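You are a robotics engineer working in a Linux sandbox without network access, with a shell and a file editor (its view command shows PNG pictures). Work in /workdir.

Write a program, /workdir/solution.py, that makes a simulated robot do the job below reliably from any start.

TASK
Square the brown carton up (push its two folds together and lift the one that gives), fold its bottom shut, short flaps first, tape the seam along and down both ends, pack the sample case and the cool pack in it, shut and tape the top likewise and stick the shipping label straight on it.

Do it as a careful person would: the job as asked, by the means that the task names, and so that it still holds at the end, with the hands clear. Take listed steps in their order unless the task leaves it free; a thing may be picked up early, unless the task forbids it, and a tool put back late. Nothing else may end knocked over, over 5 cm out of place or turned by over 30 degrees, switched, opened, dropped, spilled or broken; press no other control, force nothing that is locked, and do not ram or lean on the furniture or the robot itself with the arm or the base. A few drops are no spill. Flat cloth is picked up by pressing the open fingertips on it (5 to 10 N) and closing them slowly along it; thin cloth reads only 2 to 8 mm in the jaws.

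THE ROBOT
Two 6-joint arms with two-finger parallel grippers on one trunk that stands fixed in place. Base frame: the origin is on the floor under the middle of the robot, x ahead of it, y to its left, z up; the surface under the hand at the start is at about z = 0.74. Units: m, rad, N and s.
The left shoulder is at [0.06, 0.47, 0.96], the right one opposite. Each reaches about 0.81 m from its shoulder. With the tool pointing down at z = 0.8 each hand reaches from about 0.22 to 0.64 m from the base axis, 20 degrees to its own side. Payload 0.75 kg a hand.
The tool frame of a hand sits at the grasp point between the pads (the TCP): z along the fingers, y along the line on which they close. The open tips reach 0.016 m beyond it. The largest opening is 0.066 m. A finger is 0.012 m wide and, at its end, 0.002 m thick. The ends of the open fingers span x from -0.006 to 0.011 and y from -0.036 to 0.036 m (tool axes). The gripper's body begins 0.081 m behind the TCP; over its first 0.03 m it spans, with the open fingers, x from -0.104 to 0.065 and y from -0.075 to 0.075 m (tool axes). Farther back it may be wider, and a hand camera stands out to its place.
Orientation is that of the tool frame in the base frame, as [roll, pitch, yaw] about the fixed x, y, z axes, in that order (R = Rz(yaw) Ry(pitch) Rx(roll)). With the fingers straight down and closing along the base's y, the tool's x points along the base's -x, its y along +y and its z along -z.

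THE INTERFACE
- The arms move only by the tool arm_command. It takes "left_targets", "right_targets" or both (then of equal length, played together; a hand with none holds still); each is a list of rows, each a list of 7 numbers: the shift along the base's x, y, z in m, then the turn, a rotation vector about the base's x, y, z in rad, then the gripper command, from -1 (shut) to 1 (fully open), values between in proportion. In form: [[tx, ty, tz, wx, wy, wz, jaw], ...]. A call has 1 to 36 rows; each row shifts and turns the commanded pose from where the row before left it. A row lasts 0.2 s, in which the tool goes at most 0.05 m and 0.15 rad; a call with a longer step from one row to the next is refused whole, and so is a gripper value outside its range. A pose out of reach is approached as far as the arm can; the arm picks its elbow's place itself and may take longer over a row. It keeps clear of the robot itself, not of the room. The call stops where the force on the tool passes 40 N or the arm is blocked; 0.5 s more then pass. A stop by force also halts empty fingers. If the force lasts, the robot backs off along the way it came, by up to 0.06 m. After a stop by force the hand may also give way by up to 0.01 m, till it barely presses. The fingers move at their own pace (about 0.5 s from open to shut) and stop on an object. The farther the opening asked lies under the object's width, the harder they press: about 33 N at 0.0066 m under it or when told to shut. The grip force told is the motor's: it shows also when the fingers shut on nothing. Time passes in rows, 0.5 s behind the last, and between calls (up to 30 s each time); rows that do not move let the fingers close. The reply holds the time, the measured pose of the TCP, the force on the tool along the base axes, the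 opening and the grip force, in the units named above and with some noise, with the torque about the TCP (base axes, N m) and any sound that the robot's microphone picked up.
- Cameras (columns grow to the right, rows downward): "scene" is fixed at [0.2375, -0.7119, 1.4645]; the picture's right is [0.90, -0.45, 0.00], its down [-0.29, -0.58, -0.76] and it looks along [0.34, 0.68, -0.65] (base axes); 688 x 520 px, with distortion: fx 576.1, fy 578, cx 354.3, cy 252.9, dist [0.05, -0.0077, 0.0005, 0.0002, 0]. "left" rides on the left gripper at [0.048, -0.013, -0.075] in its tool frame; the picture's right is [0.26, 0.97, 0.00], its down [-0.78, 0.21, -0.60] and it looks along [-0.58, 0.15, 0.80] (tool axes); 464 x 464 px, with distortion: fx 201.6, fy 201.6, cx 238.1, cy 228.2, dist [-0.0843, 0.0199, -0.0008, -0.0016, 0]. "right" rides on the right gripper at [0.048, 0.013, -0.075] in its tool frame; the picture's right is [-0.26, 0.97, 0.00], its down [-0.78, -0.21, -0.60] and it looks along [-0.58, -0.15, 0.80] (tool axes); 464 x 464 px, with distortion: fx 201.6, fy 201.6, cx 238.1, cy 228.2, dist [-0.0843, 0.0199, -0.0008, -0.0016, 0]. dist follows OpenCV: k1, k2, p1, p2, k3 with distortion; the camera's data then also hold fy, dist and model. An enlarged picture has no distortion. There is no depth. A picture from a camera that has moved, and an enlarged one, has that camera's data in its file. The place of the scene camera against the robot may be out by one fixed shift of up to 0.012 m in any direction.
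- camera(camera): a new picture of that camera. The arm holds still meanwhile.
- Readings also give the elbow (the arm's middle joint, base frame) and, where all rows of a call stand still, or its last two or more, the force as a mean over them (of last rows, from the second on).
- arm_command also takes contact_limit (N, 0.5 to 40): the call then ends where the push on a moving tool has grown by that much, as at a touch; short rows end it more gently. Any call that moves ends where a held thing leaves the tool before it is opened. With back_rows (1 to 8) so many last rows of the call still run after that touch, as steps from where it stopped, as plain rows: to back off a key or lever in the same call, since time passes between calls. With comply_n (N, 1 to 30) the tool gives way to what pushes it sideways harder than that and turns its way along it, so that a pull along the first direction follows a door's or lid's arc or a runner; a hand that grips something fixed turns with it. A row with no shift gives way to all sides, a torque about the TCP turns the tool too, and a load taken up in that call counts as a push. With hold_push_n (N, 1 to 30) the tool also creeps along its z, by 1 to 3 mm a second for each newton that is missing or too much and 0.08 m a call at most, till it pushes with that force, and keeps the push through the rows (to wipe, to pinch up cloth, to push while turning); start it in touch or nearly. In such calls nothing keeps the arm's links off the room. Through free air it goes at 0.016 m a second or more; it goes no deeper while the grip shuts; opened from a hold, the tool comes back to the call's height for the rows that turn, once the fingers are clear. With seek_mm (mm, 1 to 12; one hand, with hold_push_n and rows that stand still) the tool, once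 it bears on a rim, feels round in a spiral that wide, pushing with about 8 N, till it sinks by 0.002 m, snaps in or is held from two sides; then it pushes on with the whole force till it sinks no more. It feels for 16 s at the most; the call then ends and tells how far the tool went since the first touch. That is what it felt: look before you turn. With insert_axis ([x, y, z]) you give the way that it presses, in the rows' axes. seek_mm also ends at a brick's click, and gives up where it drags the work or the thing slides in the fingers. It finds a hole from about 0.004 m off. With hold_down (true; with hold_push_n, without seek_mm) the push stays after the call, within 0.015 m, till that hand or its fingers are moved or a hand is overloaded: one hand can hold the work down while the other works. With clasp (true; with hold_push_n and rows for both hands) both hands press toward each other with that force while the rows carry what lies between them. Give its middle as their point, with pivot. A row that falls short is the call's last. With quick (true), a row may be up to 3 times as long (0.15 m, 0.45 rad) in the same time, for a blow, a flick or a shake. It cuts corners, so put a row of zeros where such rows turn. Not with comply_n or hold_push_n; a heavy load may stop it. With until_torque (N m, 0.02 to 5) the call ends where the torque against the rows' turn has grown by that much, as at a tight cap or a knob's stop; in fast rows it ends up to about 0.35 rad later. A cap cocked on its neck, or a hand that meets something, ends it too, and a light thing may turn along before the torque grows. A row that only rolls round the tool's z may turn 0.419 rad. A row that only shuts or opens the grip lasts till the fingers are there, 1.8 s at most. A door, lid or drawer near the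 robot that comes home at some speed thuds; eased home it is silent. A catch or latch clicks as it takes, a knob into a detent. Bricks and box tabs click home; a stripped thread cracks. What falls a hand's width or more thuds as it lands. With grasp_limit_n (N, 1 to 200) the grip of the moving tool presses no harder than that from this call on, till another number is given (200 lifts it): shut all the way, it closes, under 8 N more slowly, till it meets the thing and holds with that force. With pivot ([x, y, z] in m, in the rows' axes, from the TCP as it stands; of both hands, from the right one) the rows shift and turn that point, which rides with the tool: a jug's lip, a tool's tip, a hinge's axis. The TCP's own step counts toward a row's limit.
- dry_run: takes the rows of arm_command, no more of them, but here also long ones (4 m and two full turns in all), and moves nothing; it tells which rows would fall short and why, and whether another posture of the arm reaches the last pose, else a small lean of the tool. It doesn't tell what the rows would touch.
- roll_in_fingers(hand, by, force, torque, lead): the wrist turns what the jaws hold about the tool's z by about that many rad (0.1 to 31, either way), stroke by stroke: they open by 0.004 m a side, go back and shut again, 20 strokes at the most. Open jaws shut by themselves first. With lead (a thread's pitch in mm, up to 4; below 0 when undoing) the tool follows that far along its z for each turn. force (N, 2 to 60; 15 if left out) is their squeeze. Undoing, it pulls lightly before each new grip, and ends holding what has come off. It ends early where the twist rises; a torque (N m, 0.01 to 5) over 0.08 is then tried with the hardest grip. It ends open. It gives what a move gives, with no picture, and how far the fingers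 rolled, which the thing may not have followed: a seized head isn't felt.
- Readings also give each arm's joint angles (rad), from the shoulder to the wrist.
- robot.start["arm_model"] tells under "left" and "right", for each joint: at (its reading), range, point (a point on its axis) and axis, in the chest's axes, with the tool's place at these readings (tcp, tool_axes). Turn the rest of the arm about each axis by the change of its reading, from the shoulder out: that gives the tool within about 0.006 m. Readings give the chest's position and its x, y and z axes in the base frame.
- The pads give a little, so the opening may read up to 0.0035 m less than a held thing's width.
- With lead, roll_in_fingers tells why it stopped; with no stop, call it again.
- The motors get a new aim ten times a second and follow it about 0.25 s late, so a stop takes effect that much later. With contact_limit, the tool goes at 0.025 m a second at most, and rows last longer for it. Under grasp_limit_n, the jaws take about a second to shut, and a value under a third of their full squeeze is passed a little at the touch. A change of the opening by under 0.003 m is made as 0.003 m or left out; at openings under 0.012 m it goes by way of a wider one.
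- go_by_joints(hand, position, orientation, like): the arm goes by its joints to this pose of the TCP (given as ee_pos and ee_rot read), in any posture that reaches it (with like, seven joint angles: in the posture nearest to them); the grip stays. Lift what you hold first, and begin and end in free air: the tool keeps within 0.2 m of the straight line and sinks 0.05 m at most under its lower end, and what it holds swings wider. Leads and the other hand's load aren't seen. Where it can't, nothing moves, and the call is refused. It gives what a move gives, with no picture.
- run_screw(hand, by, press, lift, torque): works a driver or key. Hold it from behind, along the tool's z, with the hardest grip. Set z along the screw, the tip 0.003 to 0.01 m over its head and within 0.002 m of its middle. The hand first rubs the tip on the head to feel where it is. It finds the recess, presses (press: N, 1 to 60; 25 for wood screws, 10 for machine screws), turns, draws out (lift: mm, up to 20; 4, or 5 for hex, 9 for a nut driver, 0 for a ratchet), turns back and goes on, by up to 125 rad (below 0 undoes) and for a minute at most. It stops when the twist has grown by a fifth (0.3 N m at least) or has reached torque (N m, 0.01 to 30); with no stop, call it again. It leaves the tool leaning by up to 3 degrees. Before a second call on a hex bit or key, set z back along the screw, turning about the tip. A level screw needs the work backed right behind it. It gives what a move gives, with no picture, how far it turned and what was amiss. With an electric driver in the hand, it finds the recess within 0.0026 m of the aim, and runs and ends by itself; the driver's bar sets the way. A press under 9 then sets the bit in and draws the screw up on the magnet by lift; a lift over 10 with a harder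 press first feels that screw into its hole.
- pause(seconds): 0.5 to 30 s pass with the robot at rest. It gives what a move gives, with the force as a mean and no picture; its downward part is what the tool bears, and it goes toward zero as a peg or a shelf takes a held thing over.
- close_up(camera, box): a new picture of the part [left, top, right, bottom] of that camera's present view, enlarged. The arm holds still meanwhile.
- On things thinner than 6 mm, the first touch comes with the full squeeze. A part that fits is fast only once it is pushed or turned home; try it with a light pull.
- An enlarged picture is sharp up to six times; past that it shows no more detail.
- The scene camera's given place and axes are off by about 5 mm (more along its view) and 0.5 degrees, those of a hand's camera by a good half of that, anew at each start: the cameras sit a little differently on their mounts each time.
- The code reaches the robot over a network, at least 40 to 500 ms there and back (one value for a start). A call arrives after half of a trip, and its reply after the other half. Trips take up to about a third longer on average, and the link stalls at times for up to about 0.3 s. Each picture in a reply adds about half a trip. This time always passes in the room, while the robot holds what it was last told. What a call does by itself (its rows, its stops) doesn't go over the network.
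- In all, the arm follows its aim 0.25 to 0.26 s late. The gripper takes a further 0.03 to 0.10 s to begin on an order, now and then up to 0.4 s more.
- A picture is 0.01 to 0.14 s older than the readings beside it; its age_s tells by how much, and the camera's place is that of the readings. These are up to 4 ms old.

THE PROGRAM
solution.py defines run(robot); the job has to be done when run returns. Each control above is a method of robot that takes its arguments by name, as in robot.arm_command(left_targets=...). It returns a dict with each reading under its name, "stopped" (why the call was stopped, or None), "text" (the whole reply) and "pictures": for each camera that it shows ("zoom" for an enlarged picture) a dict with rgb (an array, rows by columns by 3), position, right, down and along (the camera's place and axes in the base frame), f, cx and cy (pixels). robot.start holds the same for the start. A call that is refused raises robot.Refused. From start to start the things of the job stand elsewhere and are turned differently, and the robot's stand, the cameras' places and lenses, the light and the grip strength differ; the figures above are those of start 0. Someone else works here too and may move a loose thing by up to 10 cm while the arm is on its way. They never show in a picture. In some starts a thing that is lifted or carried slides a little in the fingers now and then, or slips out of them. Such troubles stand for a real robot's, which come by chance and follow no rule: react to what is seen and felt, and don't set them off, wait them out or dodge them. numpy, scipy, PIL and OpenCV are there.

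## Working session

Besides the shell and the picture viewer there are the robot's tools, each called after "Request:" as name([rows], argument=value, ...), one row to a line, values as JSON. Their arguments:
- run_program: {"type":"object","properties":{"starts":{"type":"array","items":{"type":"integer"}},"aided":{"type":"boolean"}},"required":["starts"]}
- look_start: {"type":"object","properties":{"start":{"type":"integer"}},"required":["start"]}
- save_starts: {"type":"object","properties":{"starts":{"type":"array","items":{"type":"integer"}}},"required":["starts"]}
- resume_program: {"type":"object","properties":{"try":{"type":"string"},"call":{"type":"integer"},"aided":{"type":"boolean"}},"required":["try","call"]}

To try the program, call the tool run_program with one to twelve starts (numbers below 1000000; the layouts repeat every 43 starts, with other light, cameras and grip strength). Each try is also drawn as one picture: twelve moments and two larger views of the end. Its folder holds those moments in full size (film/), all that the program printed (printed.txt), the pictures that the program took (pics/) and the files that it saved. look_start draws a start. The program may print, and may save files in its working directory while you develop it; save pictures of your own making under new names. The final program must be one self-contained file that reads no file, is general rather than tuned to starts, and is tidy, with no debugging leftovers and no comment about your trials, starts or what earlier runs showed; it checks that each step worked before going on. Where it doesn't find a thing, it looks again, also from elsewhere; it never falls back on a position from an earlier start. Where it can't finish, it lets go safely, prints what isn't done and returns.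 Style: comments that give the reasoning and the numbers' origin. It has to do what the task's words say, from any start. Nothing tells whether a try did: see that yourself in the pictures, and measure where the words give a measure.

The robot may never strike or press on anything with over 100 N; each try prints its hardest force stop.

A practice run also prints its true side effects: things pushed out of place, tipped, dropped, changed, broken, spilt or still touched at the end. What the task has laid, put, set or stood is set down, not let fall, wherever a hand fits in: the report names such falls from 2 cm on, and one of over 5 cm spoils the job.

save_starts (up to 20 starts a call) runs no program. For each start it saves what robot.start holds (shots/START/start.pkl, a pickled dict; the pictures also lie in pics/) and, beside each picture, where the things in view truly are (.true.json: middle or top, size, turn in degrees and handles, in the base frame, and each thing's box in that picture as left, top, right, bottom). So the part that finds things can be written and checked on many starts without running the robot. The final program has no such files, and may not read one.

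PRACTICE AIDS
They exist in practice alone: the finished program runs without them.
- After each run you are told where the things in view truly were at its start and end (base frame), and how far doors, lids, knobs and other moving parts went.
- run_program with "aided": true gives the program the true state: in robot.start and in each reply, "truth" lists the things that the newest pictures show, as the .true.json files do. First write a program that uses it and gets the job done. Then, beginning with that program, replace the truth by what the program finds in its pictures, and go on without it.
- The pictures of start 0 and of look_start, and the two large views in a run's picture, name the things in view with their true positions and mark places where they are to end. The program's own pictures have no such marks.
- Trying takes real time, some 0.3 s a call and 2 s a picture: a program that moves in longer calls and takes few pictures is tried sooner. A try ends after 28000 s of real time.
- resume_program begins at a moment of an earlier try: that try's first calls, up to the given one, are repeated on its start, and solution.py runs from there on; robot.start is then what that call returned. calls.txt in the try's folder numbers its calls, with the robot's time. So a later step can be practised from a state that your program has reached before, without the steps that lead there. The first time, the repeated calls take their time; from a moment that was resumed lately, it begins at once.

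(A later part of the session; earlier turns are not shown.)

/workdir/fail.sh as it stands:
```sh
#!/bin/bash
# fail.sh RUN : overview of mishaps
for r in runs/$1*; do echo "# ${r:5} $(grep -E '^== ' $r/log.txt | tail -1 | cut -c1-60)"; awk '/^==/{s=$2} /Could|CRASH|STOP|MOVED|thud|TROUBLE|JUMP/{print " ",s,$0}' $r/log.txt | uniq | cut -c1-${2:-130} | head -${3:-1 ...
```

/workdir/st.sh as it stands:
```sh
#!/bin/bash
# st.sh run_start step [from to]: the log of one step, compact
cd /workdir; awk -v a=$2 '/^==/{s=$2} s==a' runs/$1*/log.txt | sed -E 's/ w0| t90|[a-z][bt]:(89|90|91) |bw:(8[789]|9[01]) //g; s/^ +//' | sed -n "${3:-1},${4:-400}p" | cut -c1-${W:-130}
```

Request:
run_program(starts=[1105,1081,1082,1084,1087,1090,1094,1114,1117], aided=true)

```text
start 1105: the program ran to its end; ended at 480 s after 236 calls; force stops 0; side effects: none; picture: runs/093_start1105/film.png
truly, at the start (base frame, m): brown carton middle [0.418, -0.065, 0.742], turned -62.0 degrees; sample case middle [0.382, 0.33, 0.771], turned 25.0 degrees; brown carton inside top [0.379, -0.086, 0.816], turned -62.0 degrees; cool pack middle [0.426, 0.236, 0.761], turned 25.0 degrees; shipping label middle [0.606, 0.228, 0.815], turned -68.0 degrees; brown carton left bottom flap middle [0.329, -0.076, 0.748], turned to 0.0 degrees (shut 90.0, open 0.0); brown carton left wall middle [0.403, -0.036, 0.748], turned to 2.0 degrees (shut 90.0, open 0.0); brown carton front bottom flap middle [0.341, -0.107, 0.742], turned to 0.0 degrees (shut 90.0, open 0.0); cold goods tray middle [0.404, 0.283, 0.748], turned 25.0 degrees; brown carton left top flap middle [0.476, 0.004, 0.748], turned to 0.0 degrees (shut 90.0, open 0.0); brown carton front top flap middle [0.495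, -0.023, 0.742], turned to 0.0 degrees (shut 90.0, open 0.0); brown carton back bottom flap middle [0.41, -0.234, 0.751], turned to 0.0 degrees (shut 90.0, open 0.0); brown carton back wall middle [0.487, -0.192, 0.751], turned to 178.0 degrees (shut 90.0, open 0.0); label feeder middle [0.63, 0.238, 0.777], turned -68.0 degrees; brown carton back top flap middle [0.564, -0.15, 0.751], turned to 0.0 degrees (shut 90.0, open 0.0); red tape gun middle [0.461, -0.391, 0.769], turned -4.0 degrees
truly, at the end (base frame, m): brown carton middle [0.329, 0.066, 0.75], turned -75.0 degrees; sample case middle [0.386, 0.354, 0.771], turned 20.0 degrees; brown carton inside top [0.288, 0.049, 0.824], turned -75.0 degrees; cool pack middle [0.422, 0.256, 0.761], turned 20.0 degrees; shipping label middle [0.606, 0.228, 0.815], turned -68.0 degrees; brown carton left wall middle [0.317, 0.112, 0.805], turned to 41.2 degrees (shut 90.0, open 0.0); brown carton left top flap middle [0.398, 0.133, 0.805], turned to 0.7 degrees (shut 90.0, open 0.0); brown carton left bottom flap middle [0.236, 0.09, 0.805], turned to 0.0 degrees (shut 90.0, open 0.0); brown carton back wall middle [0.359, -0.047, 0.84], turned to 138.8 degrees (shut 90.0, open 0.0); brown carton back top flap middle [0.444, -0.024, 0.84], turned to 0.0 degrees (shut 90.0, open 0.0); brown carton back bottom flap middle [0.275, -0.069, 0.84], turned to 0.0 degrees (shut 90.0, open 0.0); brown carton front top flap middle [0.414, 0.088, 0.75], turned to 0.5 degrees (shut 90.0, open 0.0); brown carton front bottom flap middle [0.245, 0.043, 0.75], turned to 0.1 degrees (shut 90.0, open 0.0); red tape gun middle [0.461, -0.392, 0.769], turned -4.0 degrees; cold goods tray middle [0.404, 0.305, 0.748], turned 20.0 degrees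; brown carton right bottom flap middle [0.291, -0.114, 0.785], turned to 0.1 degrees (shut 90.0, open 0.0)
truly, parts that move: brown carton left bottom flap turns from 90 (shut) to 0 (open) degrees: 0 at the start, 0 to 0 on the way, 0 at the end; brown carton left wall turns from 90 (shut) to 0 (open) degrees: 2 at the start, 2 to 135 on the way, 41.2 at the end; brown carton front bottom flap turns from 90 (shut) to 0 (open) degrees: 0 at the start, 0 to 0.1 on the way, 0.1 at the end; brown carton left top flap turns from 90 (shut) to 0 (open) degrees: 0 at the start, 0 to 1.3 on the way, 0.7 at the end; brown carton front top flap turns from 90 (shut) to 0 (open) degrees: 0 at the start, 0 to 1.3 on the way, 0.5 at the end; brown carton back bottom flap turns from 90 (shut) to 0 (open) degrees: 0 at the start, 0 to 0 on the way, 0 at the end; brown carton back wall turns from 90 (shut) to 0 (open) degrees: 178 at the start, 45 to 178 on the way, 138.8 at the end; brown carton back top flap turns from 90 (shut) to 0 (open) degrees: 0 at the start, 0 to 0 on the way, 0 at the end

start 1081: the program ran to its end; ended at 1207 s after 803 calls; force stops 0; side effects: none; picture: runs/093_start1081/film.png
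truly, at the start (base frame, m): brown carton middle [0.409, -0.155, 0.742], turned -59.0 degrees; sample case middle [0.456, 0.15, 0.771], turned -179.0 degrees; brown carton inside top [0.371, -0.178, 0.816], turned -59.0 degrees; cool pack middle [0.455, 0.254, 0.761], turned -179.0 degrees; shipping label middle [0.606, 0.077, 0.815], turned -88.0 degrees; brown carton left bottom flap middle [0.32, -0.17, 0.748], turned to 0.0 degrees (shut 90.0, open 0.0); brown carton front bottom flap middle [0.334, -0.2, 0.742], turned to 0.0 degrees (shut 90.0, open 0.0); brown carton left wall middle [0.392, -0.127, 0.748], turned to 2.0 degrees (shut 90.0, open 0.0); cold goods tray middle [0.455, 0.202, 0.748], turned -179.0 degrees; brown carton back bottom flap middle [0.409, -0.324, 0.751], turned to 0.0 degrees (shut 90.0, open 0.0); brown carton back wall middle [0.484, -0.278, 0.751], turned to 178.0 degrees (shut 90.0, open 0.0); brown carton left top flap middle [0.463, -0.083, 0.748], turned to 0.0 degrees (shut 90.0, open 0.0); brown carton front top flap middle [0.484, -0.109, 0.742], turned to 0.0 degrees (shut 90.0, open 0.0); brown carton back top flap middle [0.559, -0.233, 0.751], turned to 0.0 degrees (shut 90.0, open 0.0); label feeder middle [0.632, 0.078, 0.777], turned -88.0 degrees
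truly, at the end (base frame, m): brown carton middle [0.382, -0.22, 0.792], turned 177.0 degrees; shipping label middle [0.381, -0.127, 0.845], turned -94.0 degrees; brown carton front top flap middle [0.384, -0.183, 0.843], turned to 90.2 degrees (shut 90.0, open 0.0); brown carton right top flap middle [0.313, -0.141, 0.839], turned to 89.9 degrees (shut 90.0, open 0.0); brown carton left top flap middle [0.452, -0.151, 0.839], turned to 89.9 degrees (shut 90.0, open 0.0); brown carton back top flap middle [0.381, -0.108, 0.843], turned to 90.2 degrees (shut 90.0, open 0.0); brown carton right wall middle [0.276, -0.14, 0.792], turned to 87.4 degrees (shut 90.0, open 0.0); cold goods tray middle [0.455, 0.202, 0.748], turned -179.0 degrees; brown carton back wall middle [0.383, -0.071, 0.792], turned to 92.6 degrees (shut 90.0, open 0.0); brown carton left wall middle [0.489, -0.151, 0.792], turned to 87.4 degrees (shut 90.0, open 0.0); red tape gun middle [0.482, -0.507, 0.769], turned -19.0 degrees; brown carton back bottom flap middle [0.381, -0.108, 0.742], turned to 90.0 degrees (shut 90.0, open 0.0); label feeder middle [0.632, 0.078, 0.777], turned -88.0 degrees
truly, parts that move: brown carton left bottom flap turns from 90 (shut) to 0 (open) degrees: 0 at the start, 0 to 153.6 on the way, 89.7 at the end; brown carton front bottom flap turns from 90 (shut) to 0 (open) degrees: 0 at the start, -2.1 to 90.4 on the way, 90 at the end; brown carton left wall turns from 90 (shut) to 0 (open) degrees: 2 at the start, 2 to 134.6 on the way, 87.4 at the end; brown carton back bottom flap turns from 90 (shut) to 0 (open) degrees: 0 at the start, 0 to 90.5 on the way, 90 at the end; brown carton back wall turns from 90 (shut) to 0 (open) degrees: 178 at the start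, 45.4 to 178 on the way, 92.6 at the end; brown carton left top flap turns from 90 (shut) to 0 (open) degrees: 0 at the start, 0 to 147 on the way, 89.9 at the end; brown carton front top flap turns from 90 (shut) to 0 (open) degrees: 0 at the start, -67.6 to 90.4 on the way, 90.2 at the end; brown carton back top flap turns from 90 (shut) to 0 (open) degrees: 0 at the start, -78.3 to 90.4 on the way, 90.2 at the end

start 1082: the program ran to its end; ended at 1265 s after 871 calls; force stops 0; side effects: none; picture: runs/093_start1082/film.png
truly, at the start (base frame, m): brown carton middle [0.412, -0.085, 0.742], turned -106.0 degrees; sample case middle [0.405, 0.221, 0.771], turned 2.0 degrees; brown carton inside top [0.369, -0.073, 0.816], turned -106.0 degrees; cool pack middle [0.41, 0.118, 0.761], turned 2.0 degrees; shipping label middle [0.578, 0.154, 0.815], turned -62.0 degrees; cold goods tray middle [0.407, 0.17, 0.748], turned 2.0 degrees; brown carton back bottom flap middle [0.288, -0.201, 0.751], turned to 0.0 degrees (shut 90.0, open 0.0); brown carton front bottom flap middle [0.327, -0.061, 0.742], turned to 0.0 degrees (shut 90.0, open 0.0); brown carton left bottom flap middle [0.34, -0.031, 0.748], turned to 0.0 degrees (shut 90.0, open 0.0); brown carton back wall middle [0.372, -0.225, 0.751], turned to 178.0 degrees (shut 90.0, open 0.0); brown carton left wall middle [0.421, -0.054, 0.748], turned to 2.0 degrees (shut 90.0, open 0.0); brown carton back top flap middle [0.457, -0.248, 0.751], turned to 0.0 degrees (shut 90.0, open 0.0); brown carton left top flap middle [0.501, -0.077, 0.748], turned to 0.0 degrees (shut 90.0, open 0.0); brown carton front top flap middle [0.496, -0.109, 0.742], turned to 0.0 degrees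 (shut 90.0, open 0.0); label feeder middle [0.601, 0.167, 0.777], turned -62.0 degrees
truly, at the end (base frame, m): brown carton middle [0.387, -0.216, 0.792], turned 176.0 degrees; shipping label middle [0.39, -0.119, 0.845], turned -97.0 degrees; brown carton front top flap middle [0.39, -0.179, 0.843], turned to 90.2 degrees (shut 90.0, open 0.0); brown carton right top flap middle [0.32, -0.136, 0.839], turned to 89.9 degrees (shut 90.0, open 0.0); cold goods tray middle [0.407, 0.169, 0.748], turned 2.0 degrees; brown carton left top flap middle [0.459, -0.147, 0.839], turned to 89.9 degrees (shut 90.0, open 0.0); brown carton back top flap middle [0.389, -0.104, 0.843], turned to 90.2 degrees (shut 90.0, open 0.0); red tape gun middle [0.461, -0.439, 0.769], turned 24.0 degrees; brown carton right wall middle [0.283, -0.134, 0.792], turned to 87.7 degrees (shut 90.0, open 0.0); brown carton back wall middle [0.391, -0.067, 0.792], turned to 92.3 degrees (shut 90.0, open 0.0); brown carton left wall middle [0.496, -0.148, 0.792], turned to 87.7 degrees (shut 90.0, open 0.0); label feeder middle [0.601, 0.166, 0.777], turned -62.0 degrees
truly, parts that move: brown carton back bottom flap turns from 90 (shut) to 0 (open) degrees: 0 at the start, 0 to 90.5 on the way, 90 at the end; brown carton front bottom flap turns from 90 (shut) to 0 (open) degrees: 0 at the start, -2.1 to 90.4 on the way, 90 at the end; brown carton left bottom flap turns from 90 (shut) to 0 (open) degrees: 0 at the start, 0 to 150.9 on the way, 89.7 at the end; brown carton back wall turns from 90 (shut) to 0 (open) degrees: 178 at the start, 45.8 to 178 on the way, 92.3 at the end; brown carton left wall turns from 90 (shut) to 0 (open) degrees: 2 at the start, 2 to 134.2 on the way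, 87.7 at the end; brown carton back top flap turns from 90 (shut) to 0 (open) degrees: 0 at the start, -66.8 to 90.4 on the way, 90.2 at the end; brown carton left top flap turns from 90 (shut) to 0 (open) degrees: 0 at the start, 0 to 147.4 on the way, 89.9 at the end; brown carton front top flap turns from 90 (shut) to 0 (open) degrees: 0 at the start, -66.3 to 90.4 on the way, 90.2 at the end

start 1084: the program ran to its end; ended at 1211 s after 796 calls; force stops 0; side effects: none; picture: runs/093_start1084/film.png
truly, at the start (base frame, m): brown carton middle [0.363, 0.029, 0.742], turned -75.0 degrees; sample case middle [0.461, 0.28, 0.771], turned -102.0 degrees; brown carton inside top [0.32, 0.017, 0.816], turned -75.0 degrees; cool pack middle [0.359, 0.302, 0.761], turned -102.0 degrees; shipping label middle [0.606, 0.269, 0.815], turned -89.0 degrees; cold goods tray middle [0.41, 0.291, 0.748], turned -102.0 degrees; brown carton left bottom flap middle [0.274, 0.039, 0.748], turned to 0.0 degrees (shut 90.0, open 0.0); brown carton front bottom flap middle [0.279, 0.006, 0.742], turned to 0.0 degrees (shut 90.0, open 0.0); brown carton back bottom flap middle [0.316, -0.134, 0.751], turned to 0.0 degrees (shut 90.0, open 0.0); brown carton left wall middle [0.355, 0.06, 0.748], turned to 2.0 degrees (shut 90.0, open 0.0); brown carton back wall middle [0.401, -0.111, 0.751], turned to 178.0 degrees (shut 90.0, open 0.0); brown carton left top flap middle [0.435, 0.082, 0.748], turned to 0.0 degrees (shut 90.0, open 0.0); brown carton front top flap middle [0.448, 0.052, 0.742], turned to 0.0 degrees (shut 90.0, open 0.0); label feeder middle [0.632, 0.27, 0.777], turned -89.0 degrees; brown carton back top flap middle [0.485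, -0.088, 0.751], turned to 0.0 degrees (shut 90.0, open 0.0); red tape gun middle [0.428, -0.317, 0.769], turned -1.0 degrees
truly, at the end (base frame, m): brown carton middle [0.383, -0.216, 0.792], turned 176.0 degrees; shipping label middle [0.387, -0.118, 0.845], turned -94.0 degrees; brown carton front top flap middle [0.385, -0.179, 0.843], turned to 90.2 degrees (shut 90.0, open 0.0); brown carton right top flap middle [0.315, -0.135, 0.839], turned to 89.9 degrees (shut 90.0, open 0.0); red tape gun middle [0.413, -0.312, 0.769], turned 4.0 degrees; brown carton left top flap middle [0.454, -0.148, 0.839], turned to 89.9 degrees (shut 90.0, open 0.0); brown carton back top flap middle [0.384, -0.104, 0.843], turned to 90.3 degrees (shut 90.0, open 0.0); brown carton right wall middle [0.278, -0.134, 0.792], turned to 87.3 degrees (shut 90.0, open 0.0); cold goods tray middle [0.41, 0.291, 0.748], turned -102.0 degrees; brown carton right bottom flap middle [0.315, -0.135, 0.745], turned to 89.7 degrees (shut 90.0, open 0.0); brown carton back wall middle [0.387, -0.068, 0.792], turned to 92.7 degrees (shut 90.0, open 0.0); brown carton left wall middle [0.491, -0.149, 0.792], turned to 87.3 degrees (shut 90.0, open 0.0); label feeder middle [0.632, 0.27, 0.777], turned -89.0 degrees
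truly, parts that move: brown carton left bottom flap turns from 90 (shut) to 0 (open) degrees: 0 at the start, 0 to 152.2 on the way, 89.7 at the end; brown carton front bottom flap turns from 90 (shut) to 0 (open) degrees: 0 at the start, -2.1 to 90.4 on the way, 90 at the end; brown carton back bottom flap turns from 90 (shut) to 0 (open) degrees: 0 at the start, 0 to 90.4 on the way, 90 at the end; brown carton left wall turns from 90 (shut) to 0 (open) degrees: 2 at the start, 2 to 135 on the way, 87.3 at the end; brown carton back wall turns from 90 (shut) to 0 (open) degrees: 178 at the start, 45 to 178 on the way, 92.7 at the end; brown carton left top flap turns from 90 (shut) to 0 (open) degrees: 0 at the start, 0 to 146 on the way, 89.9 at the end; brown carton front top flap turns from 90 (shut) to 0 (open) degrees: 0 at the start, -70 to 90.3 on the way, 90.2 at the end; brown carton back top flap turns from 90 (shut) to 0 (open) degrees: 0 at the start, -77.9 to 90.3 on the way, 90.3 at the end

start 1087: the program ran to its end; ended at 1254 s after 786 calls; force stops 0; side effects: none; picture: runs/093_start1087/film.png
truly, at the start (base frame, m): brown carton middle [0.469, -0.102, 0.742], turned -93.0 degrees; sample case middle [0.445, 0.135, 0.771], turned -88.0 degrees; brown carton inside top [0.424, -0.1, 0.816], turned -93.0 degrees; cool pack middle [0.341, 0.131, 0.761], turned -88.0 degrees; shipping label middle [0.61, 0.096, 0.815], turned -113.0 degrees; cold goods tray middle [0.393, 0.133, 0.748], turned -88.0 degrees; brown carton left bottom flap middle [0.387, -0.065, 0.748], turned to 0.0 degrees (shut 90.0, open 0.0); brown carton front bottom flap middle [0.381, -0.097, 0.742], turned to 0.0 degrees (shut 90.0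, open 0.0); brown carton back bottom flap middle [0.373, -0.242, 0.751], turned to 0.0 degrees (shut 90.0, open 0.0); brown carton left wall middle [0.47, -0.07, 0.748], turned to 2.0 degrees (shut 90.0, open 0.0); brown carton back wall middle [0.46, -0.247, 0.751], turned to 178.0 degrees (shut 90.0, open 0.0); label feeder middle [0.634, 0.086, 0.777], turned -113.0 degrees; brown carton left top flap middle [0.554, -0.075, 0.748], turned to 0.0 degrees (shut 90.0, open 0.0); brown carton front top flap middle [0.556, -0.108, 0.742], turned to 0.0 degrees (shut 90.0, open 0.0); brown carton back top flap middle [0.547, -0.252, 0.751], turned to 0.0 degrees (shut 90.0, open 0.0)
truly, at the end (base frame, m): brown carton middle [0.383, -0.22, 0.792], turned 176.0 degrees; shipping label middle [0.387, -0.123, 0.845], turned -94.0 degrees; brown carton front top flap middle [0.386, -0.183, 0.843], turned to 90.2 degrees (shut 90.0, open 0.0); brown carton right top flap middle [0.316, -0.141, 0.839], turned to 89.9 degrees (shut 90.0, open 0.0); cold goods tray middle [0.393, 0.133, 0.748], turned -88.0 degrees; brown carton left top flap middle [0.455, -0.151, 0.839], turned to 89.9 degrees (shut 90.0, open 0.0); brown carton back top flap middle [0.385, -0.109, 0.843], turned to 90.2 degrees (shut 90.0, open 0.0); brown carton right wall middle [0.279, -0.139, 0.792], turned to 88.0 degrees (shut 90.0, open 0.0); brown carton back wall middle [0.388, -0.072, 0.792], turned to 92.0 degrees (shut 90.0, open 0.0); brown carton left wall middle [0.492, -0.152, 0.792], turned to 88.0 degrees (shut 90.0, open 0.0); red tape gun middle [0.447, -0.54, 0.769], turned -12.0 degrees; label feeder middle [0.634, 0.086, 0.777], turned -113.0 degrees
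truly, parts that move: brown carton left bottom flap turns from 90 (shut) to 0 (open) degrees: 0 at the start, 0 to 155.9 on the way, 89.7 at the end; brown carton front bottom flap turns from 90 (shut) to 0 (open) degrees: 0 at the start, -2 to 90.5 on the way, 90 at the end; brown carton back bottom flap turns from 90 (shut) to 0 (open) degrees: 0 at the start, 0 to 90.4 on the way, 90 at the end; brown carton left wall turns from 90 (shut) to 0 (open) degrees: 2 at the start, 2 to 135 on the way, 88 at the end; brown carton back wall turns from 90 (shut) to 0 (open) degrees: 178 at the start, 45 to 178 on the way, 92 at the end; brown carton left top flap turns from 90 (shut) to 0 (open) degrees: 0 at the start, 0 to 144.3 on the way, 89.9 at the end; brown carton front top flap turns from 90 (shut) to 0 (open) degrees: 0 at the start, -70.8 to 90.4 on the way, 90.2 at the end; brown carton back top flap turns from 90 (shut) to 0 (open) degrees: 0 at the start, -71.6 to 90.3 on the way, 90.2 at the end

start 1090: the program ran to its end; ended at 1953 s after 848 calls; force stops 0; side effects: ship tray was pushed out of place; picture: runs/093_start1090/film.png
truly, at the start (base frame, m): brown carton middle [0.417, -0.128, 0.742], turned -90.0 degrees; sample case middle [0.375, 0.153, 0.771], turned -1.0 degrees; brown carton inside top [0.372, -0.128, 0.816], turned -90.0 degrees; cool pack middle [0.373, 0.049, 0.761], turned -1.0 degrees; shipping label middle [0.586, 0.09, 0.815], turned -90.0 degrees; brown carton back top flap middle [0.505, -0.273, 0.751], turned to 0.0 degrees (shut 90.0, open 0.0); brown carton back wall middle [0.417, -0.273, 0.751], turned to 178.0 degrees (shut 90.0, open 0.0); brown carton back bottom flap middle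 [0.329, -0.273, 0.751], turned to 0.0 degrees (shut 90.0, open 0.0); red tape gun middle [0.457, -0.5, 0.769], turned 0.0 degrees; brown carton front top flap middle [0.505, -0.128, 0.742], turned to 0.0 degrees (shut 90.0, open 0.0); cold goods tray middle [0.374, 0.101, 0.748], turned -1.0 degrees; brown carton left top flap middle [0.501, -0.095, 0.748], turned to 0.0 degrees (shut 90.0, open 0.0); brown carton left wall middle [0.417, -0.095, 0.748], turned to 2.0 degrees (shut 90.0, open 0.0); brown carton front bottom flap middle [0.329, -0.128, 0.742], turned to 0.0 degrees (shut 90.0, open 0.0); brown carton left bottom flap middle [0.333, -0.095, 0.748], turned to 0.0 degrees (shut 90.0, open 0.0); carton leaflet middle [0.807, -0.26, 0.873], turned -90.0 degrees
truly, at the end (base frame, m): brown carton middle [0.39, -0.196, 0.863], turned -1.0 degrees; sample case middle [0.38, 0.072, 0.771], turned 2.0 degrees; brown carton inside top [0.39, -0.127, 0.916], turned -1.0 degrees; cool pack middle [0.391, 0.012, 0.761], turned -5.0 degrees; shipping label middle [0.586, 0.09, 0.815], turned -90.0 degrees; brown carton front bottom flap middle [0.39, -0.165, 0.918], turned to 89.4 degrees (shut 90.0, open 0.0); brown carton left bottom flap middle [0.323, -0.128, 0.914], turned to 96.0 degrees (shut 90.0, open 0.0); brown carton left wall middle [0.287, -0.121, 0.871], turned to 87.4 degrees (shut 90.0, open 0.0); brown carton back wall middle [0.398, -0.049, 0.88], turned to 92.6 degrees (shut 90.0, open 0.0); brown carton back bottom flap middle [0.397, -0.091, 0.926], turned to 90.5 degrees (shut 90.0, open 0.0); brown carton right bottom flap middle [0.464, -0.126, 0.913], turned to 97.5 degrees (shut 90.0, open 0.0); brown carton front top flap middle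 [0.39, -0.187, 0.776], turned to 0.1 degrees (shut 90.0, open 0.0); brown carton right wall middle [0.5, -0.123, 0.871], turned to 87.4 degrees (shut 90.0, open 0.0); brown carton back top flap middle [0.398, -0.04, 0.792], turned to 1.5 degrees (shut 90.0, open 0.0); cold goods tray middle [0.38, 0.017, 0.748], turned 1.0 degrees; brown carton left top flap middle [0.286, -0.112, 0.788], turned to -1.1 degrees (shut 90.0, open 0.0)
truly, parts that move: brown carton back top flap turns from 90 (shut) to 0 (open) degrees: 0 at the start, -1.6 to 6.8 on the way, 1.5 at the end; brown carton back wall turns from 90 (shut) to 0 (open) degrees: 178 at the start, 45 to 178 on the way, 92.6 at the end; brown carton back bottom flap turns from 90 (shut) to 0 (open) degrees: 0 at the start, -5.2 to 90.6 on the way, 90.5 at the end; brown carton front top flap turns from 90 (shut) to 0 (open) degrees: 0 at the start, -11.9 to 7.4 on the way, 0.1 at the end; brown carton left top flap turns from 90 (shut) to 0 (open) degrees: 0 at the start, -2.9 to 11.3 on the way, -1.1 at the end; brown carton left wall turns from 90 (shut) to 0 (open) degrees: 2 at the start, 2 to 135 on the way, 87.4 at the end; brown carton front bottom flap turns from 90 (shut) to 0 (open) degrees: 0 at the start, -3.6 to 89.6 on the way, 89.4 at the end; brown carton left bottom flap turns from 90 (shut) to 0 (open) degrees: 0 at the start, -0.1 to 158.3 on the way, 96 at the end

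start 1094: the program ran to its end; ended at 486 s after 252 calls; force stops 0; side effects: none; picture: runs/093_start1094/film.png
truly, at the start (base frame, m): brown carton middle [0.333, 0.041, 0.742], turned -102.0 degrees; sample case middle [0.341, 0.344, 0.771], turned 9.0 degrees; brown carton inside top [0.29, 0.05, 0.816], turned -102.0 degrees; cool pack middle [0.358, 0.242, 0.761], turned 9.0 degrees; shipping label middle [0.556, 0.227, 0.815], turned -105.0 degrees; brown carton back wall middle [0.303, -0.101, 0.751], turned to 178.0 degrees (shut 90.0, open 0.0); brown carton left wall middle [0.34, 0.072, 0.748], turned to 2.0 degrees (shut 90.0, open 0.0); brown carton front top flap middle [0.419, 0.022, 0.742], turned to 0.0 degrees (shut 90.0, open 0.0); brown carton left top flap middle [0.422, 0.055, 0.748], turned to 0.0 degrees (shut 90.0, open 0.0); brown carton back top flap middle [0.389, -0.119, 0.751], turned to 0.0 degrees (shut 90.0, open 0.0); cold goods tray middle [0.35, 0.293, 0.748], turned 9.0 degrees; brown carton front bottom flap middle [0.248, 0.059, 0.742], turned to 0.0 degrees (shut 90.0, open 0.0); brown carton left bottom flap middle [0.258, 0.09, 0.748], turned to 0.0 degrees (shut 90.0, open 0.0); brown carton back bottom flap middle [0.218, -0.083, 0.751], turned to 0.0 degrees (shut 90.0, open 0.0); label feeder middle [0.581, 0.22, 0.777], turned -105.0 degrees; teal scrub top middle [0.734, 0.479, 0.781], its own corners (two of the hem, then the upper outer ends) [[0.62, 0.485, 0.742], [0.751, 0.504, 0.741], [0.634, 0.378, 0.746], [0.663, 0.548, 0.741]], the middle of its top edge [0.867, 0.452, 0.743], 13% lying open
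truly, at the end (base frame, m): brown carton middle [0.311, 0.042, 0.742], turned -85.0 degrees; sample case middle [0.341, 0.344, 0.771], turned 9.0 degrees; brown carton inside top [0.266, 0.038, 0.816], turned -85.0 degrees; cool pack middle [0.358, 0.242, 0.761], turned 9.0 degrees; shipping label middle [0.556, 0.227, 0.815], turned -105.0 degrees; brown carton left wall middle [0.306, 0.096, 0.795], turned to 44.0 degrees (shut 90.0, open 0.0); brown carton left top flap middle [0.39, 0.102, 0.795], turned to 1.3 degrees (shut 90.0, open 0.0); brown carton left bottom flap middle [0.223, 0.089, 0.795], turned to 0.0 degrees (shut 90.0, open 0.0); brown carton back wall middle [0.319, -0.062, 0.846], turned to 136.0 degrees (shut 90.0, open 0.0); cold goods tray middle [0.35, 0.293, 0.748], turned 9.0 degrees; red tape gun middle [0.416, -0.444, 0.769], turned -25.0 degrees; brown carton back top flap middle [0.406, -0.055, 0.846], turned to 0.1 degrees (shut 90.0, open 0.0); brown carton back bottom flap middle [0.232, -0.069, 0.846], turned to 0.3 degrees (shut 90.0, open 0.0); brown carton front top flap middle [0.398, 0.049, 0.742], turned to 0.8 degrees (shut 90.0, open 0.0); brown carton front bottom flap middle [0.223, 0.035, 0.742], turned to 0.9 degrees (shut 90.0, open 0.0); brown carton right wall middle [0.323, -0.116, 0.793], turned to 44.0 degrees (shut 90.0, open 0.0)
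truly, parts that move: brown carton back wall turns from 90 (shut) to 0 (open) degrees: 178 at the start, 45.5 to 178 on the way, 136 at the end; brown carton left wall turns from 90 (shut) to 0 (open) degrees: 2 at the start, 2 to 134.5 on the way, 44 at the end; brown carton front top flap turns from 90 (shut) to 0 (open) degrees: 0 at the start, 0 to 9.5 on the way, 0.8 at the end; brown carton left top flap turns from 90 (shut) to 0 (open) degrees: 0 at the start, -0.1 to 1.3 on the way, 1.3 at the end; brown carton back top flap turns from 90 (shut) to 0 (open) degrees: 0 at the start, 0 to 0.1 on the way, 0.1 at the end; brown carton front bottom flap turns from 90 (shut) to 0 (open) degrees: 0 at the start, 0 to 0.9 on the way, 0.9 at the end; brown carton left bottom flap turns from 90 (shut) to 0 (open) degrees: 0 at the start, 0 to 0 on the way, 0 at the end; brown carton back bottom flap turns from 90 (shut) to 0 (open) degrees: 0 at the start, 0 to 0.3 on the way, 0.3 at the end

start 1114: the program ran to its end; ended at 1173 s after 758 calls; force stops 0; side effects: none; picture: runs/093_start1114/film.png
truly, at the start (base frame, m): brown carton middle [0.367, -0.128, 0.742], turned -90.0 degrees; sample case middle [0.414, 0.12, 0.771], turned -90.0 degrees; brown carton inside top [0.322, -0.128, 0.816], turned -90.0 degrees; cool pack middle [0.31, 0.12, 0.761], turned -90.0 degrees; shipping label middle [0.536, 0.09, 0.815], turned -90.0 degrees; cold goods tray middle [0.362, 0.12, 0.748], turned -90.0 degrees; label feeder middle [0.562, 0.09, 0.777], turned -90.0 degrees; brown carton left wall middle [0.367, -0.095, 0.748], turned to 2.0 degrees (shut 90.0, open 0.0); brown carton left bottom flap middle [0.283, -0.095, 0.748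], turned to 0.0 degrees (shut 90.0, open 0.0); brown carton front bottom flap middle [0.279, -0.128, 0.742], turned to 0.0 degrees (shut 90.0, open 0.0); brown carton left top flap middle [0.451, -0.095, 0.748], turned to 0.0 degrees (shut 90.0, open 0.0); brown carton back bottom flap middle [0.279, -0.273, 0.751], turned to 0.0 degrees (shut 90.0, open 0.0); brown carton front top flap middle [0.455, -0.128, 0.742], turned to 0.0 degrees (shut 90.0, open 0.0); brown carton back wall middle [0.367, -0.273, 0.751], turned to 178.0 degrees (shut 90.0, open 0.0); brown carton back top flap middle [0.455, -0.273, 0.751], turned to 0.0 degrees (shut 90.0, open 0.0)
truly, at the end (base frame, m): brown carton middle [0.382, -0.213, 0.792], turned 177.0 degrees; shipping label middle [0.387, -0.117, 0.845], turned -94.0 degrees; brown carton front top flap middle [0.384, -0.176, 0.843], turned to 90.2 degrees (shut 90.0, open 0.0); brown carton right top flap middle [0.314, -0.133, 0.839], turned to 89.9 degrees (shut 90.0, open 0.0); cold goods tray middle [0.362, 0.12, 0.748], turned -90.0 degrees; brown carton left top flap middle [0.454, -0.144, 0.839], turned to 89.9 degrees (shut 90.0, open 0.0); red tape gun middle [0.391, -0.497, 0.769], turned 4.0 degrees; brown carton back top flap middle [0.384, -0.101, 0.843], turned to 90.2 degrees (shut 90.0, open 0.0); brown carton right wall middle [0.278, -0.132, 0.792], turned to 87.9 degrees (shut 90.0, open 0.0); brown carton back wall middle [0.386, -0.064, 0.792], turned to 92.1 degrees (shut 90.0, open 0.0); brown carton right bottom flap middle [0.314, -0.133, 0.745], turned to 89.7 degrees (shut 90.0, open 0.0); brown carton left wall middle [0.491, -0.145, 0.792], turned to 87.9 degrees (shut 90.0, open 0.0); label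 feeder middle [0.562, 0.09, 0.777], turned -90.0 degrees
truly, parts that move: brown carton left wall turns from 90 (shut) to 0 (open) degrees: 2 at the start, 2 to 133.8 on the way, 87.9 at the end; brown carton left bottom flap turns from 90 (shut) to 0 (open) degrees: 0 at the start, 0 to 152.3 on the way, 89.7 at the end; brown carton front bottom flap turns from 90 (shut) to 0 (open) degrees: 0 at the start, -2.1 to 90.5 on the way, 90 at the end; brown carton left top flap turns from 90 (shut) to 0 (open) degrees: 0 at the start, 0 to 145.4 on the way, 89.9 at the end; brown carton back bottom flap turns from 90 (shut) to 0 (open) degrees: 0 at the start, 0 to 90.5 on the way, 90 at the end; brown carton front top flap turns from 90 (shut) to 0 (open) degrees: 0 at the start, -65 to 90.4 on the way, 90.2 at the end; brown carton back wall turns from 90 (shut) to 0 (open) degrees: 178 at the start, 46.2 to 178 on the way, 92.1 at the end; brown carton back top flap turns from 90 (shut) to 0 (open) degrees: 0 at the start, -71.9 to 90.4 on the way, 90.2 at the end

start 1117: the program ran to its end; ended at 1107 s after 749 calls; force stops 0; side effects: none; picture: runs/093_start1117/film.png
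truly, at the start (base frame, m): brown carton middle [0.367, -0.078, 0.742], turned -90.0 degrees; sample case middle [0.414, 0.17, 0.771], turned -90.0 degrees; brown carton inside top [0.322, -0.078, 0.816], turned -90.0 degrees; cool pack middle [0.31, 0.17, 0.761], turned -90.0 degrees; shipping label middle [0.536, 0.14, 0.815], turned -90.0 degrees; cold goods tray middle [0.362, 0.17, 0.748], turned -90.0 degrees; label feeder middle [0.562, 0.14, 0.777], turned -90.0 degrees; brown carton left wall middle [0.367, -0.045, 0.748], turned to 2.0 degrees (shut 90.0, open 0.0); brown carton left bottom flap middle [0.283, -0.045, 0.748], turned to 0.0 degrees (shut 90.0, open 0.0); brown carton front bottom flap middle [0.279, -0.078, 0.742], turned to 0.0 degrees (shut 90.0, open 0.0); brown carton back wall middle [0.367, -0.223, 0.751], turned to 178.0 degrees (shut 90.0, open 0.0); brown carton back bottom flap middle [0.28, -0.223, 0.751], turned to 0.0 degrees (shut 90.0, open 0.0); brown carton left top flap middle [0.451, -0.045, 0.748], turned to 0.0 degrees (shut 90.0, open 0.0); brown carton front top flap middle [0.455, -0.078, 0.742], turned to 0.0 degrees (shut 90.0, open 0.0); brown carton back top flap middle [0.455, -0.223, 0.751], turned to 0.0 degrees (shut 90.0, open 0.0); red tape gun middle [0.407, -0.45, 0.769], turned 0.0 degrees
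truly, at the end (base frame, m): brown carton middle [0.389, -0.22, 0.792], turned 177.0 degrees; shipping label middle [0.392, -0.125, 0.845], turned -94.0 degrees; brown carton front top flap middle [0.391, -0.183, 0.843], turned to 90.2 degrees (shut 90.0, open 0.0); brown carton right top flap middle [0.321, -0.141, 0.839], turned to 90.0 degrees (shut 90.0, open 0.0); red tape gun middle [0.391, -0.449, 0.769], turned 3.0 degrees; cold goods tray middle [0.362, 0.17, 0.748], turned -90.0 degrees; brown carton left top flap middle [0.46, -0.151, 0.839], turned to 90.0 degrees (shut 90.0, open 0.0); brown carton back top flap middle [0.39, -0.108, 0.843], turned to 90.3 degrees (shut 90.0, open 0.0); brown carton right wall middle [0.284, -0.14, 0.792], turned to 87.7 degrees (shut 90.0, open 0.0); brown carton right bottom flap middle [0.321, -0.141, 0.745], turned to 89.7 degrees (shut 90.0, open 0.0); brown carton back wall middle [0.392, -0.072, 0.792], turned to 92.3 degrees (shut 90.0, open 0.0); brown carton left wall middle [0.497, -0.152, 0.792], turned to 87.7 degrees (shut 90.0, open 0.0); label feeder middle [0.562, 0.14, 0.777], turned -90.0 degrees; brown carton back bottom flap middle [0.39, -0.108, 0.742], turned to 90.0 degrees (shut 90.0, open 0.0)
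truly, parts that move: brown carton left wall turns from 90 (shut) to 0 (open) degrees: 2 at the start, 2 to 135 on the way, 87.7 at the end; brown carton left bottom flap turns from 90 (shut) to 0 (open) degrees: 0 at the start, 0 to 152.5 on the way, 89.7 at the end; brown carton front bottom flap turns from 90 (shut) to 0 (open) degrees: 0 at the start, -2 to 90.4 on the way, 90 at the end; brown carton back wall turns from 90 (shut) to 0 (open) degrees: 178 at the start, 45 to 178 on the way, 92.3 at the end; brown carton back bottom flap turns from 90 (shut) to 0 (open) degrees: 0 at the start, 0 to 90.4 on the way, 90 at the end; brown carton left top flap turns from 90 (shut) to 0 (open) degrees: 0 at the start, 0 to 143.5 on the way, 90 at the end; brown carton front top flap turns from 90 (shut) to 0 (open) degrees: 0 at the start, -70.3 to 90.4 on the way, 90.2 at the end; brown carton back top flap turns from 90 (shut) to 0 (open) degrees: 0 at the start, -80.8 to 90.3 on the way, 90.3 at the end
```

```bash
cd /workdir; ./fail.sh 093 | cut -c1-170; W=190 ./st.sh 093_start1094 1 | grep -v "mv |" | head -24
```

```text
# 093_start1081 == 17 ALL DONE (call 794, t 1169, real 1268)
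# 093_start1082 == 17 ALL DONE (call 862, t 1228, real 1248)
  1 Could not square the carton up: the carton has not opened up square.
  1   JUMP carton [7 115]
  3   STOP 226 stopped in row 5 (left hand): the held thing left the tool; the commanded pose is now the measured one
# 093_start1084 == 17 ALL DONE (call 787, t 1174, real 1215)
  8 Could not stand it upright: the carton has not come along.
# 093_start1087 == 17 ALL DONE (call 777, t 1213, real 1204)
# 093_start1090 == 7 tip the carton on its end (call 533, t 1023, real 1032)
  1 Could not square the carton up: the carton has not opened up square.
  1   JUMP carton [4 146]
  1 Could not square the carton up: the fingers did not come down on the table beside the carton.
  3   JUMP carton [-15 -63]
  3 Could not fold the bottom's short flaps: the carton does not stay where it is seen.
  3   STOP 340 stopped in row 4 (right hand): the held thing left the tool; the commanded pose is now the measured one
  3   STOP 341 stopped in row 3 (right hand): the held thing left the tool; the commanded pose is now the measured one
  7 Could not tip the carton on its end: the carton does not stay where it is seen.
  7 TROUBLE 845 gave up [-0.59 -0.59  0.16  0.25  0.25  0.25]
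# 093_start1094 == 2 turn it bottom up (call 83, t 122, real 137)
  2 Could not turn it bottom up: the carton has not come along.
  2 Could not turn it bottom up: the carton is not to be found.
  2 Could not turn it bottom up: the carton has not come along.
  2   JUMP carton [-4 82]
  2 Could not turn it bottom up: the carton has not come along.
  2   JUMP carton [-2 37]
  2 TROUBLE 249 gave up [-0.6  -0.6   0.25  0.25  0.25  0.25]
# 093_start1105 == 2 turn it bottom up (call 103, t 152, real 177)
  2 Could not turn it bottom up: the carton has not come along.
  2   JUMP carton [14 43]
  2 Could not turn it bottom up: the carton has not come along.
  2 Could not turn it bottom up: there is no free way for the right hand.
  2   STOP 181 right hand out of reach, approached as far as the arm can: row 3 (row 3: joint 5 at its end (1 is at the shoulder);
  2   STOP 182 right hand out of reach, approached as far as the arm can: row 1 (row 1: joint 5 at its end (1 is at the shoulder);
  2   STOP 183 right hand out of reach, approached as far as the arm can: row 1 (row 1: joint 5 at its end (1 is at the shoulder);
  2   STOP 184 right hand out of reach, approached as far as the arm can: row 1 (row 1: joint 5 at its end (1 is at the shoulder);
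  2   JUMP carton [-37 112]
  2 Could not turn it bottom up: the carton has not come along.
  2   JUMP carton [-8 32]
  2 TROUBLE 233 gave up [-0.6  -0.6   0.25  0.25  0.25  0.25]
# 093_start1114 == 17 ALL DONE (call 749, t 1135, real 1173)
# 093_start1117 == 17 ALL DONE (call 740, t 1071, real 1136)
== 1 square the carton up (call 19, t 41, real 44)
[23] saw carton slr 0.95/299 [336 42] -102 [2 0 0 0 0] e[3 1] -0.1 | bw:2 
approach {'r': (0, 25)}
[28] saw carton slr 0.93/239 [336 42] -102 [2 0 0 0 0] e[3 1] -0.1 | bw:2 
[45] saw carton slr 0.97/305 [353 24] -103 [2 0 0 0 0] e[3 1] -0.6 | bw:2 
[50] saw carton slr 0.96/296 [352 24] -103 [2 0 0 0 0] e[2 1] -0.7 | bw:2 
approach {'l': (0, 17), 'r': (0, 16)}
[56] saw carton slr 0.97/232 [352 24] -103 [2 0 0 0 0] e[2 1] -0.6 | bw:2 
[83] saw carton slr 0.85/226 [327 -58] -102 [91 0 0 0 0] e[2 1] -0.1 | 
```

```bash
cd /workdir && W=190 ./st.sh 093_start1094 2 | head -8; echo; W=190 ./st.sh 093_start1105 1 | grep -v "mv |" | head -14;  W=190 ./st.sh 093_start1105 2 | head -8; echo; W=190 ./st.sh 093_start1082 1 | grep -v "mv |" | head -22; W=190 ./st.sh 093_start1082 1 | grep "mv |" | sed -n '24,32p'
```

```text
== 2 turn it bottom up (call 83, t 122, real 137)
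[90] saw carton slr 0.80/249 [328 -58] -102 [91 1 -2 -2 -1] e[3 1] 0.0 | 
approach {'l': (0, 23), 'r': (0, 23)}
[96] saw carton slr 0.85/245 [328 -59] -102 [91 2 0 -2 2] e[3 0] -0.2 | 
[106] MISSED carton slr 0.20/59 0.12/37 0.19/52 0.12/27 
Could not turn it bottom up: the carton has not come along.
RETRY 106 [0.23 0.24 0.25 0.25]
[106]  |l[308 175 1037] e[-1 1 0] F[2 -2 -1] w66 |r[309 -355 1036] e[0 0 0] F[0 0 -2] w66 C[236 -40 808] y-102 t33 ft:1 

== 1 square the carton up (call 19, t 38, real 43)
[23] saw carton slr 0.93/250 [421 -60] -62 [2 0 0 0 0] e[3 5] 0.4 | bw:2 
approach {'r': (0, 1)}
[29] saw carton slr 0.99/242 [420 -61] -62 [2 0 0 0 0] e[2 4] 0.3 | bw:2 
[46] saw carton slr 0.96/286 [399 -59] -87 [2 0 0 0 0] e[2 4] -0.1 | bw:2 
[50] saw carton slr 0.99/275 [400 -59] -87 [2 0 0 0 0] e[3 4] -0.1 | bw:2 
approach {'r': (0, 25)}
[54] saw carton slr 0.98/253 [400 -59] -87 [2 0 0 0 0] e[3 4] -0.1 | bw:2 
[68] saw carton slr 0.97/271 [371 -61] -87 [2 0 0 0 0] e[3 4] -0.4 | bw:2 
[73] saw carton slr 0.98/313 [372 -61] -88 [2 0 0 0 0] e[4 4] -0.5 | bw:2 
approach {'l': (0, 18), 'r': (0, 16)}
[79] saw carton slr 0.98/294 [372 -60] -88 [2 0 0 0 0] e[4 5] -0.5 | bw:2 
[103] saw carton slr 0.97/313 [372 -130] -87 [92 0 0 0 0] e[1 6] 0.1 | 
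== 2 turn it bottom up (call 103, t 152, real 177)
[108] saw carton slr 0.89/353 [373 -131] -87 [92 0 0 -2 -1] e[2 5] 0.4 | 
approach {'l': (0, 25), 'r': (0, 13)}
[112] saw carton slr 0.95/227 [373 -131] -87 [92 0 0 -2 -1] e[2 5] 0.0 | 
[121] MISSED carton slr 0.33/105 0.25/77 0.32/103 0.21/69 
Could not turn it bottom up: the carton has not come along.
RETRY 121 [0.25 0.13 0.25 0.25]
[121]  |l[311 174 1041] e[1 0 3] F[1 -1 -1] w66 |r[310 -354 1036] e[0 0 0] F[4 2 1] w66 C[385 -94 742] y-64 t0 bw:72 

== 1 square the carton up (call 19, t 36, real 41)
[23] saw carton slr 0.98/242 [410 -85] -106 [2 0 0 0 0] e[-2 0] 0.1 | bw:2 
approach {'r': (0, 16)}
[27] saw carton slr 0.95/214 [410 -85] -106 [2 0 0 0 0] e[-2 0] 0.1 | bw:2 
[46] saw carton slr 0.99/243 [407 -83] -95 [2 0 0 0 0] e[-1 1] -0.0 | bw:2 
[50] saw carton slr 0.99/255 [407 -83] -95 [2 0 0 0 0] e[-1 1] -0.0 | bw:2 
approach {'r': (0, 25)}
[55] saw carton slr 0.96/231 [407 -83] -95 [2 0 0 0 0] e[-1 1] -0.0 | bw:2 
[70] saw carton slr 0.97/276 [370 -102] -94 [2 0 0 0 0] e[-1 0] 0.1 | bw:2 
[75] saw carton slr 0.99/305 [369 -102] -94 [2 0 0 0 0] e[-2 0] 0.1 | bw:2 
approach {'l': (0, 15), 'r': (0, 25)}
[81] saw carton slr 0.99/283 [369 -102] -94 [2 0 0 0 0] e[-2 0] 0.1 | bw:2 
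[105] MISSED carton slr 0.32/88 0.36/96 0.41/104 0.41/105 
Could not square the carton up: the carton has not opened up square.
RETRY 105 [0.08 0.25 0.15 0.25]
[105]  |l[382 15 1003] e[4 -1 9] F[-1 1 -1] |r[350 -351 987] e[-2 -1 1] F[2 0 -4] w66 C[371 -91 742] y-94 t0 bw:2 
[119] MISSED carton slrlr 0.21/97 0.26/125 0.26/125 0.25/123 
JUMP carton [7 115]
[119] saw carton slrlr 0.45/178 0.99/423 [369 -89] -94 [2 0 0 0 0] e[-2 2] -0.3 | bw:2 
JUMP carton [7 115]
[119] saw carton slrlr 0.21/89 0.99/422 [369 -90] -94 [2 0 0 0 0] e[-2 1] -0.3 | bw:2 
[119] MISSED carton slrlr 0.22/104 0.25/119 0.13/64 0.26/126 
[60] mv |r[399 -159 772] e[1 -1 1] F[-1 0 2] w66 C[408 -84 742] y-95 t0 bw:2 
[61] mv |r[397 -160 770] e[-1 -2 -3] F[3 4 10] w66 C[408 -84 742] y-95 t0 bw:2 
[62] mv |r[394 -163 769] e[1 -2 -3] F[6 5 6] w66 C[406 -86 742] y-95 t0 bw:2 
[63] mv |r[385 -167 770] e[1 -2 -3] F[6 4 5] w66 C[397 -90 742] y-95 t0 bw:2 
[64] mv |r[372 -173 770] e[-1 -2 -3] F[6 5 3] w66 C[384 -97 742] y-94 t0 bw:2 
[65] mv |r[359 -180 770] e[-2 -3 -2] F[4 5 2] w66 C[371 -102 742] y-94 t0 bw:2 
[66] mv |r[359 -180 770] e[-3 -3 -2] F[3 4 2] w66 C[371 -102 742] y-94 t0 bw:2 
[67] mv |r[362 -177 865] e[0 1 2] F[0 0 -3] w66 C[371 -102 742] y-94 t0 bw:2 
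[76] mv |l[378 24 770] e[0 2 -5] F[-1 1 2] |r[350 -343 788] e[-2 -1 0] F[1 0 2] w66 C[371 -102 742] y-94 t0 bw:2 
```

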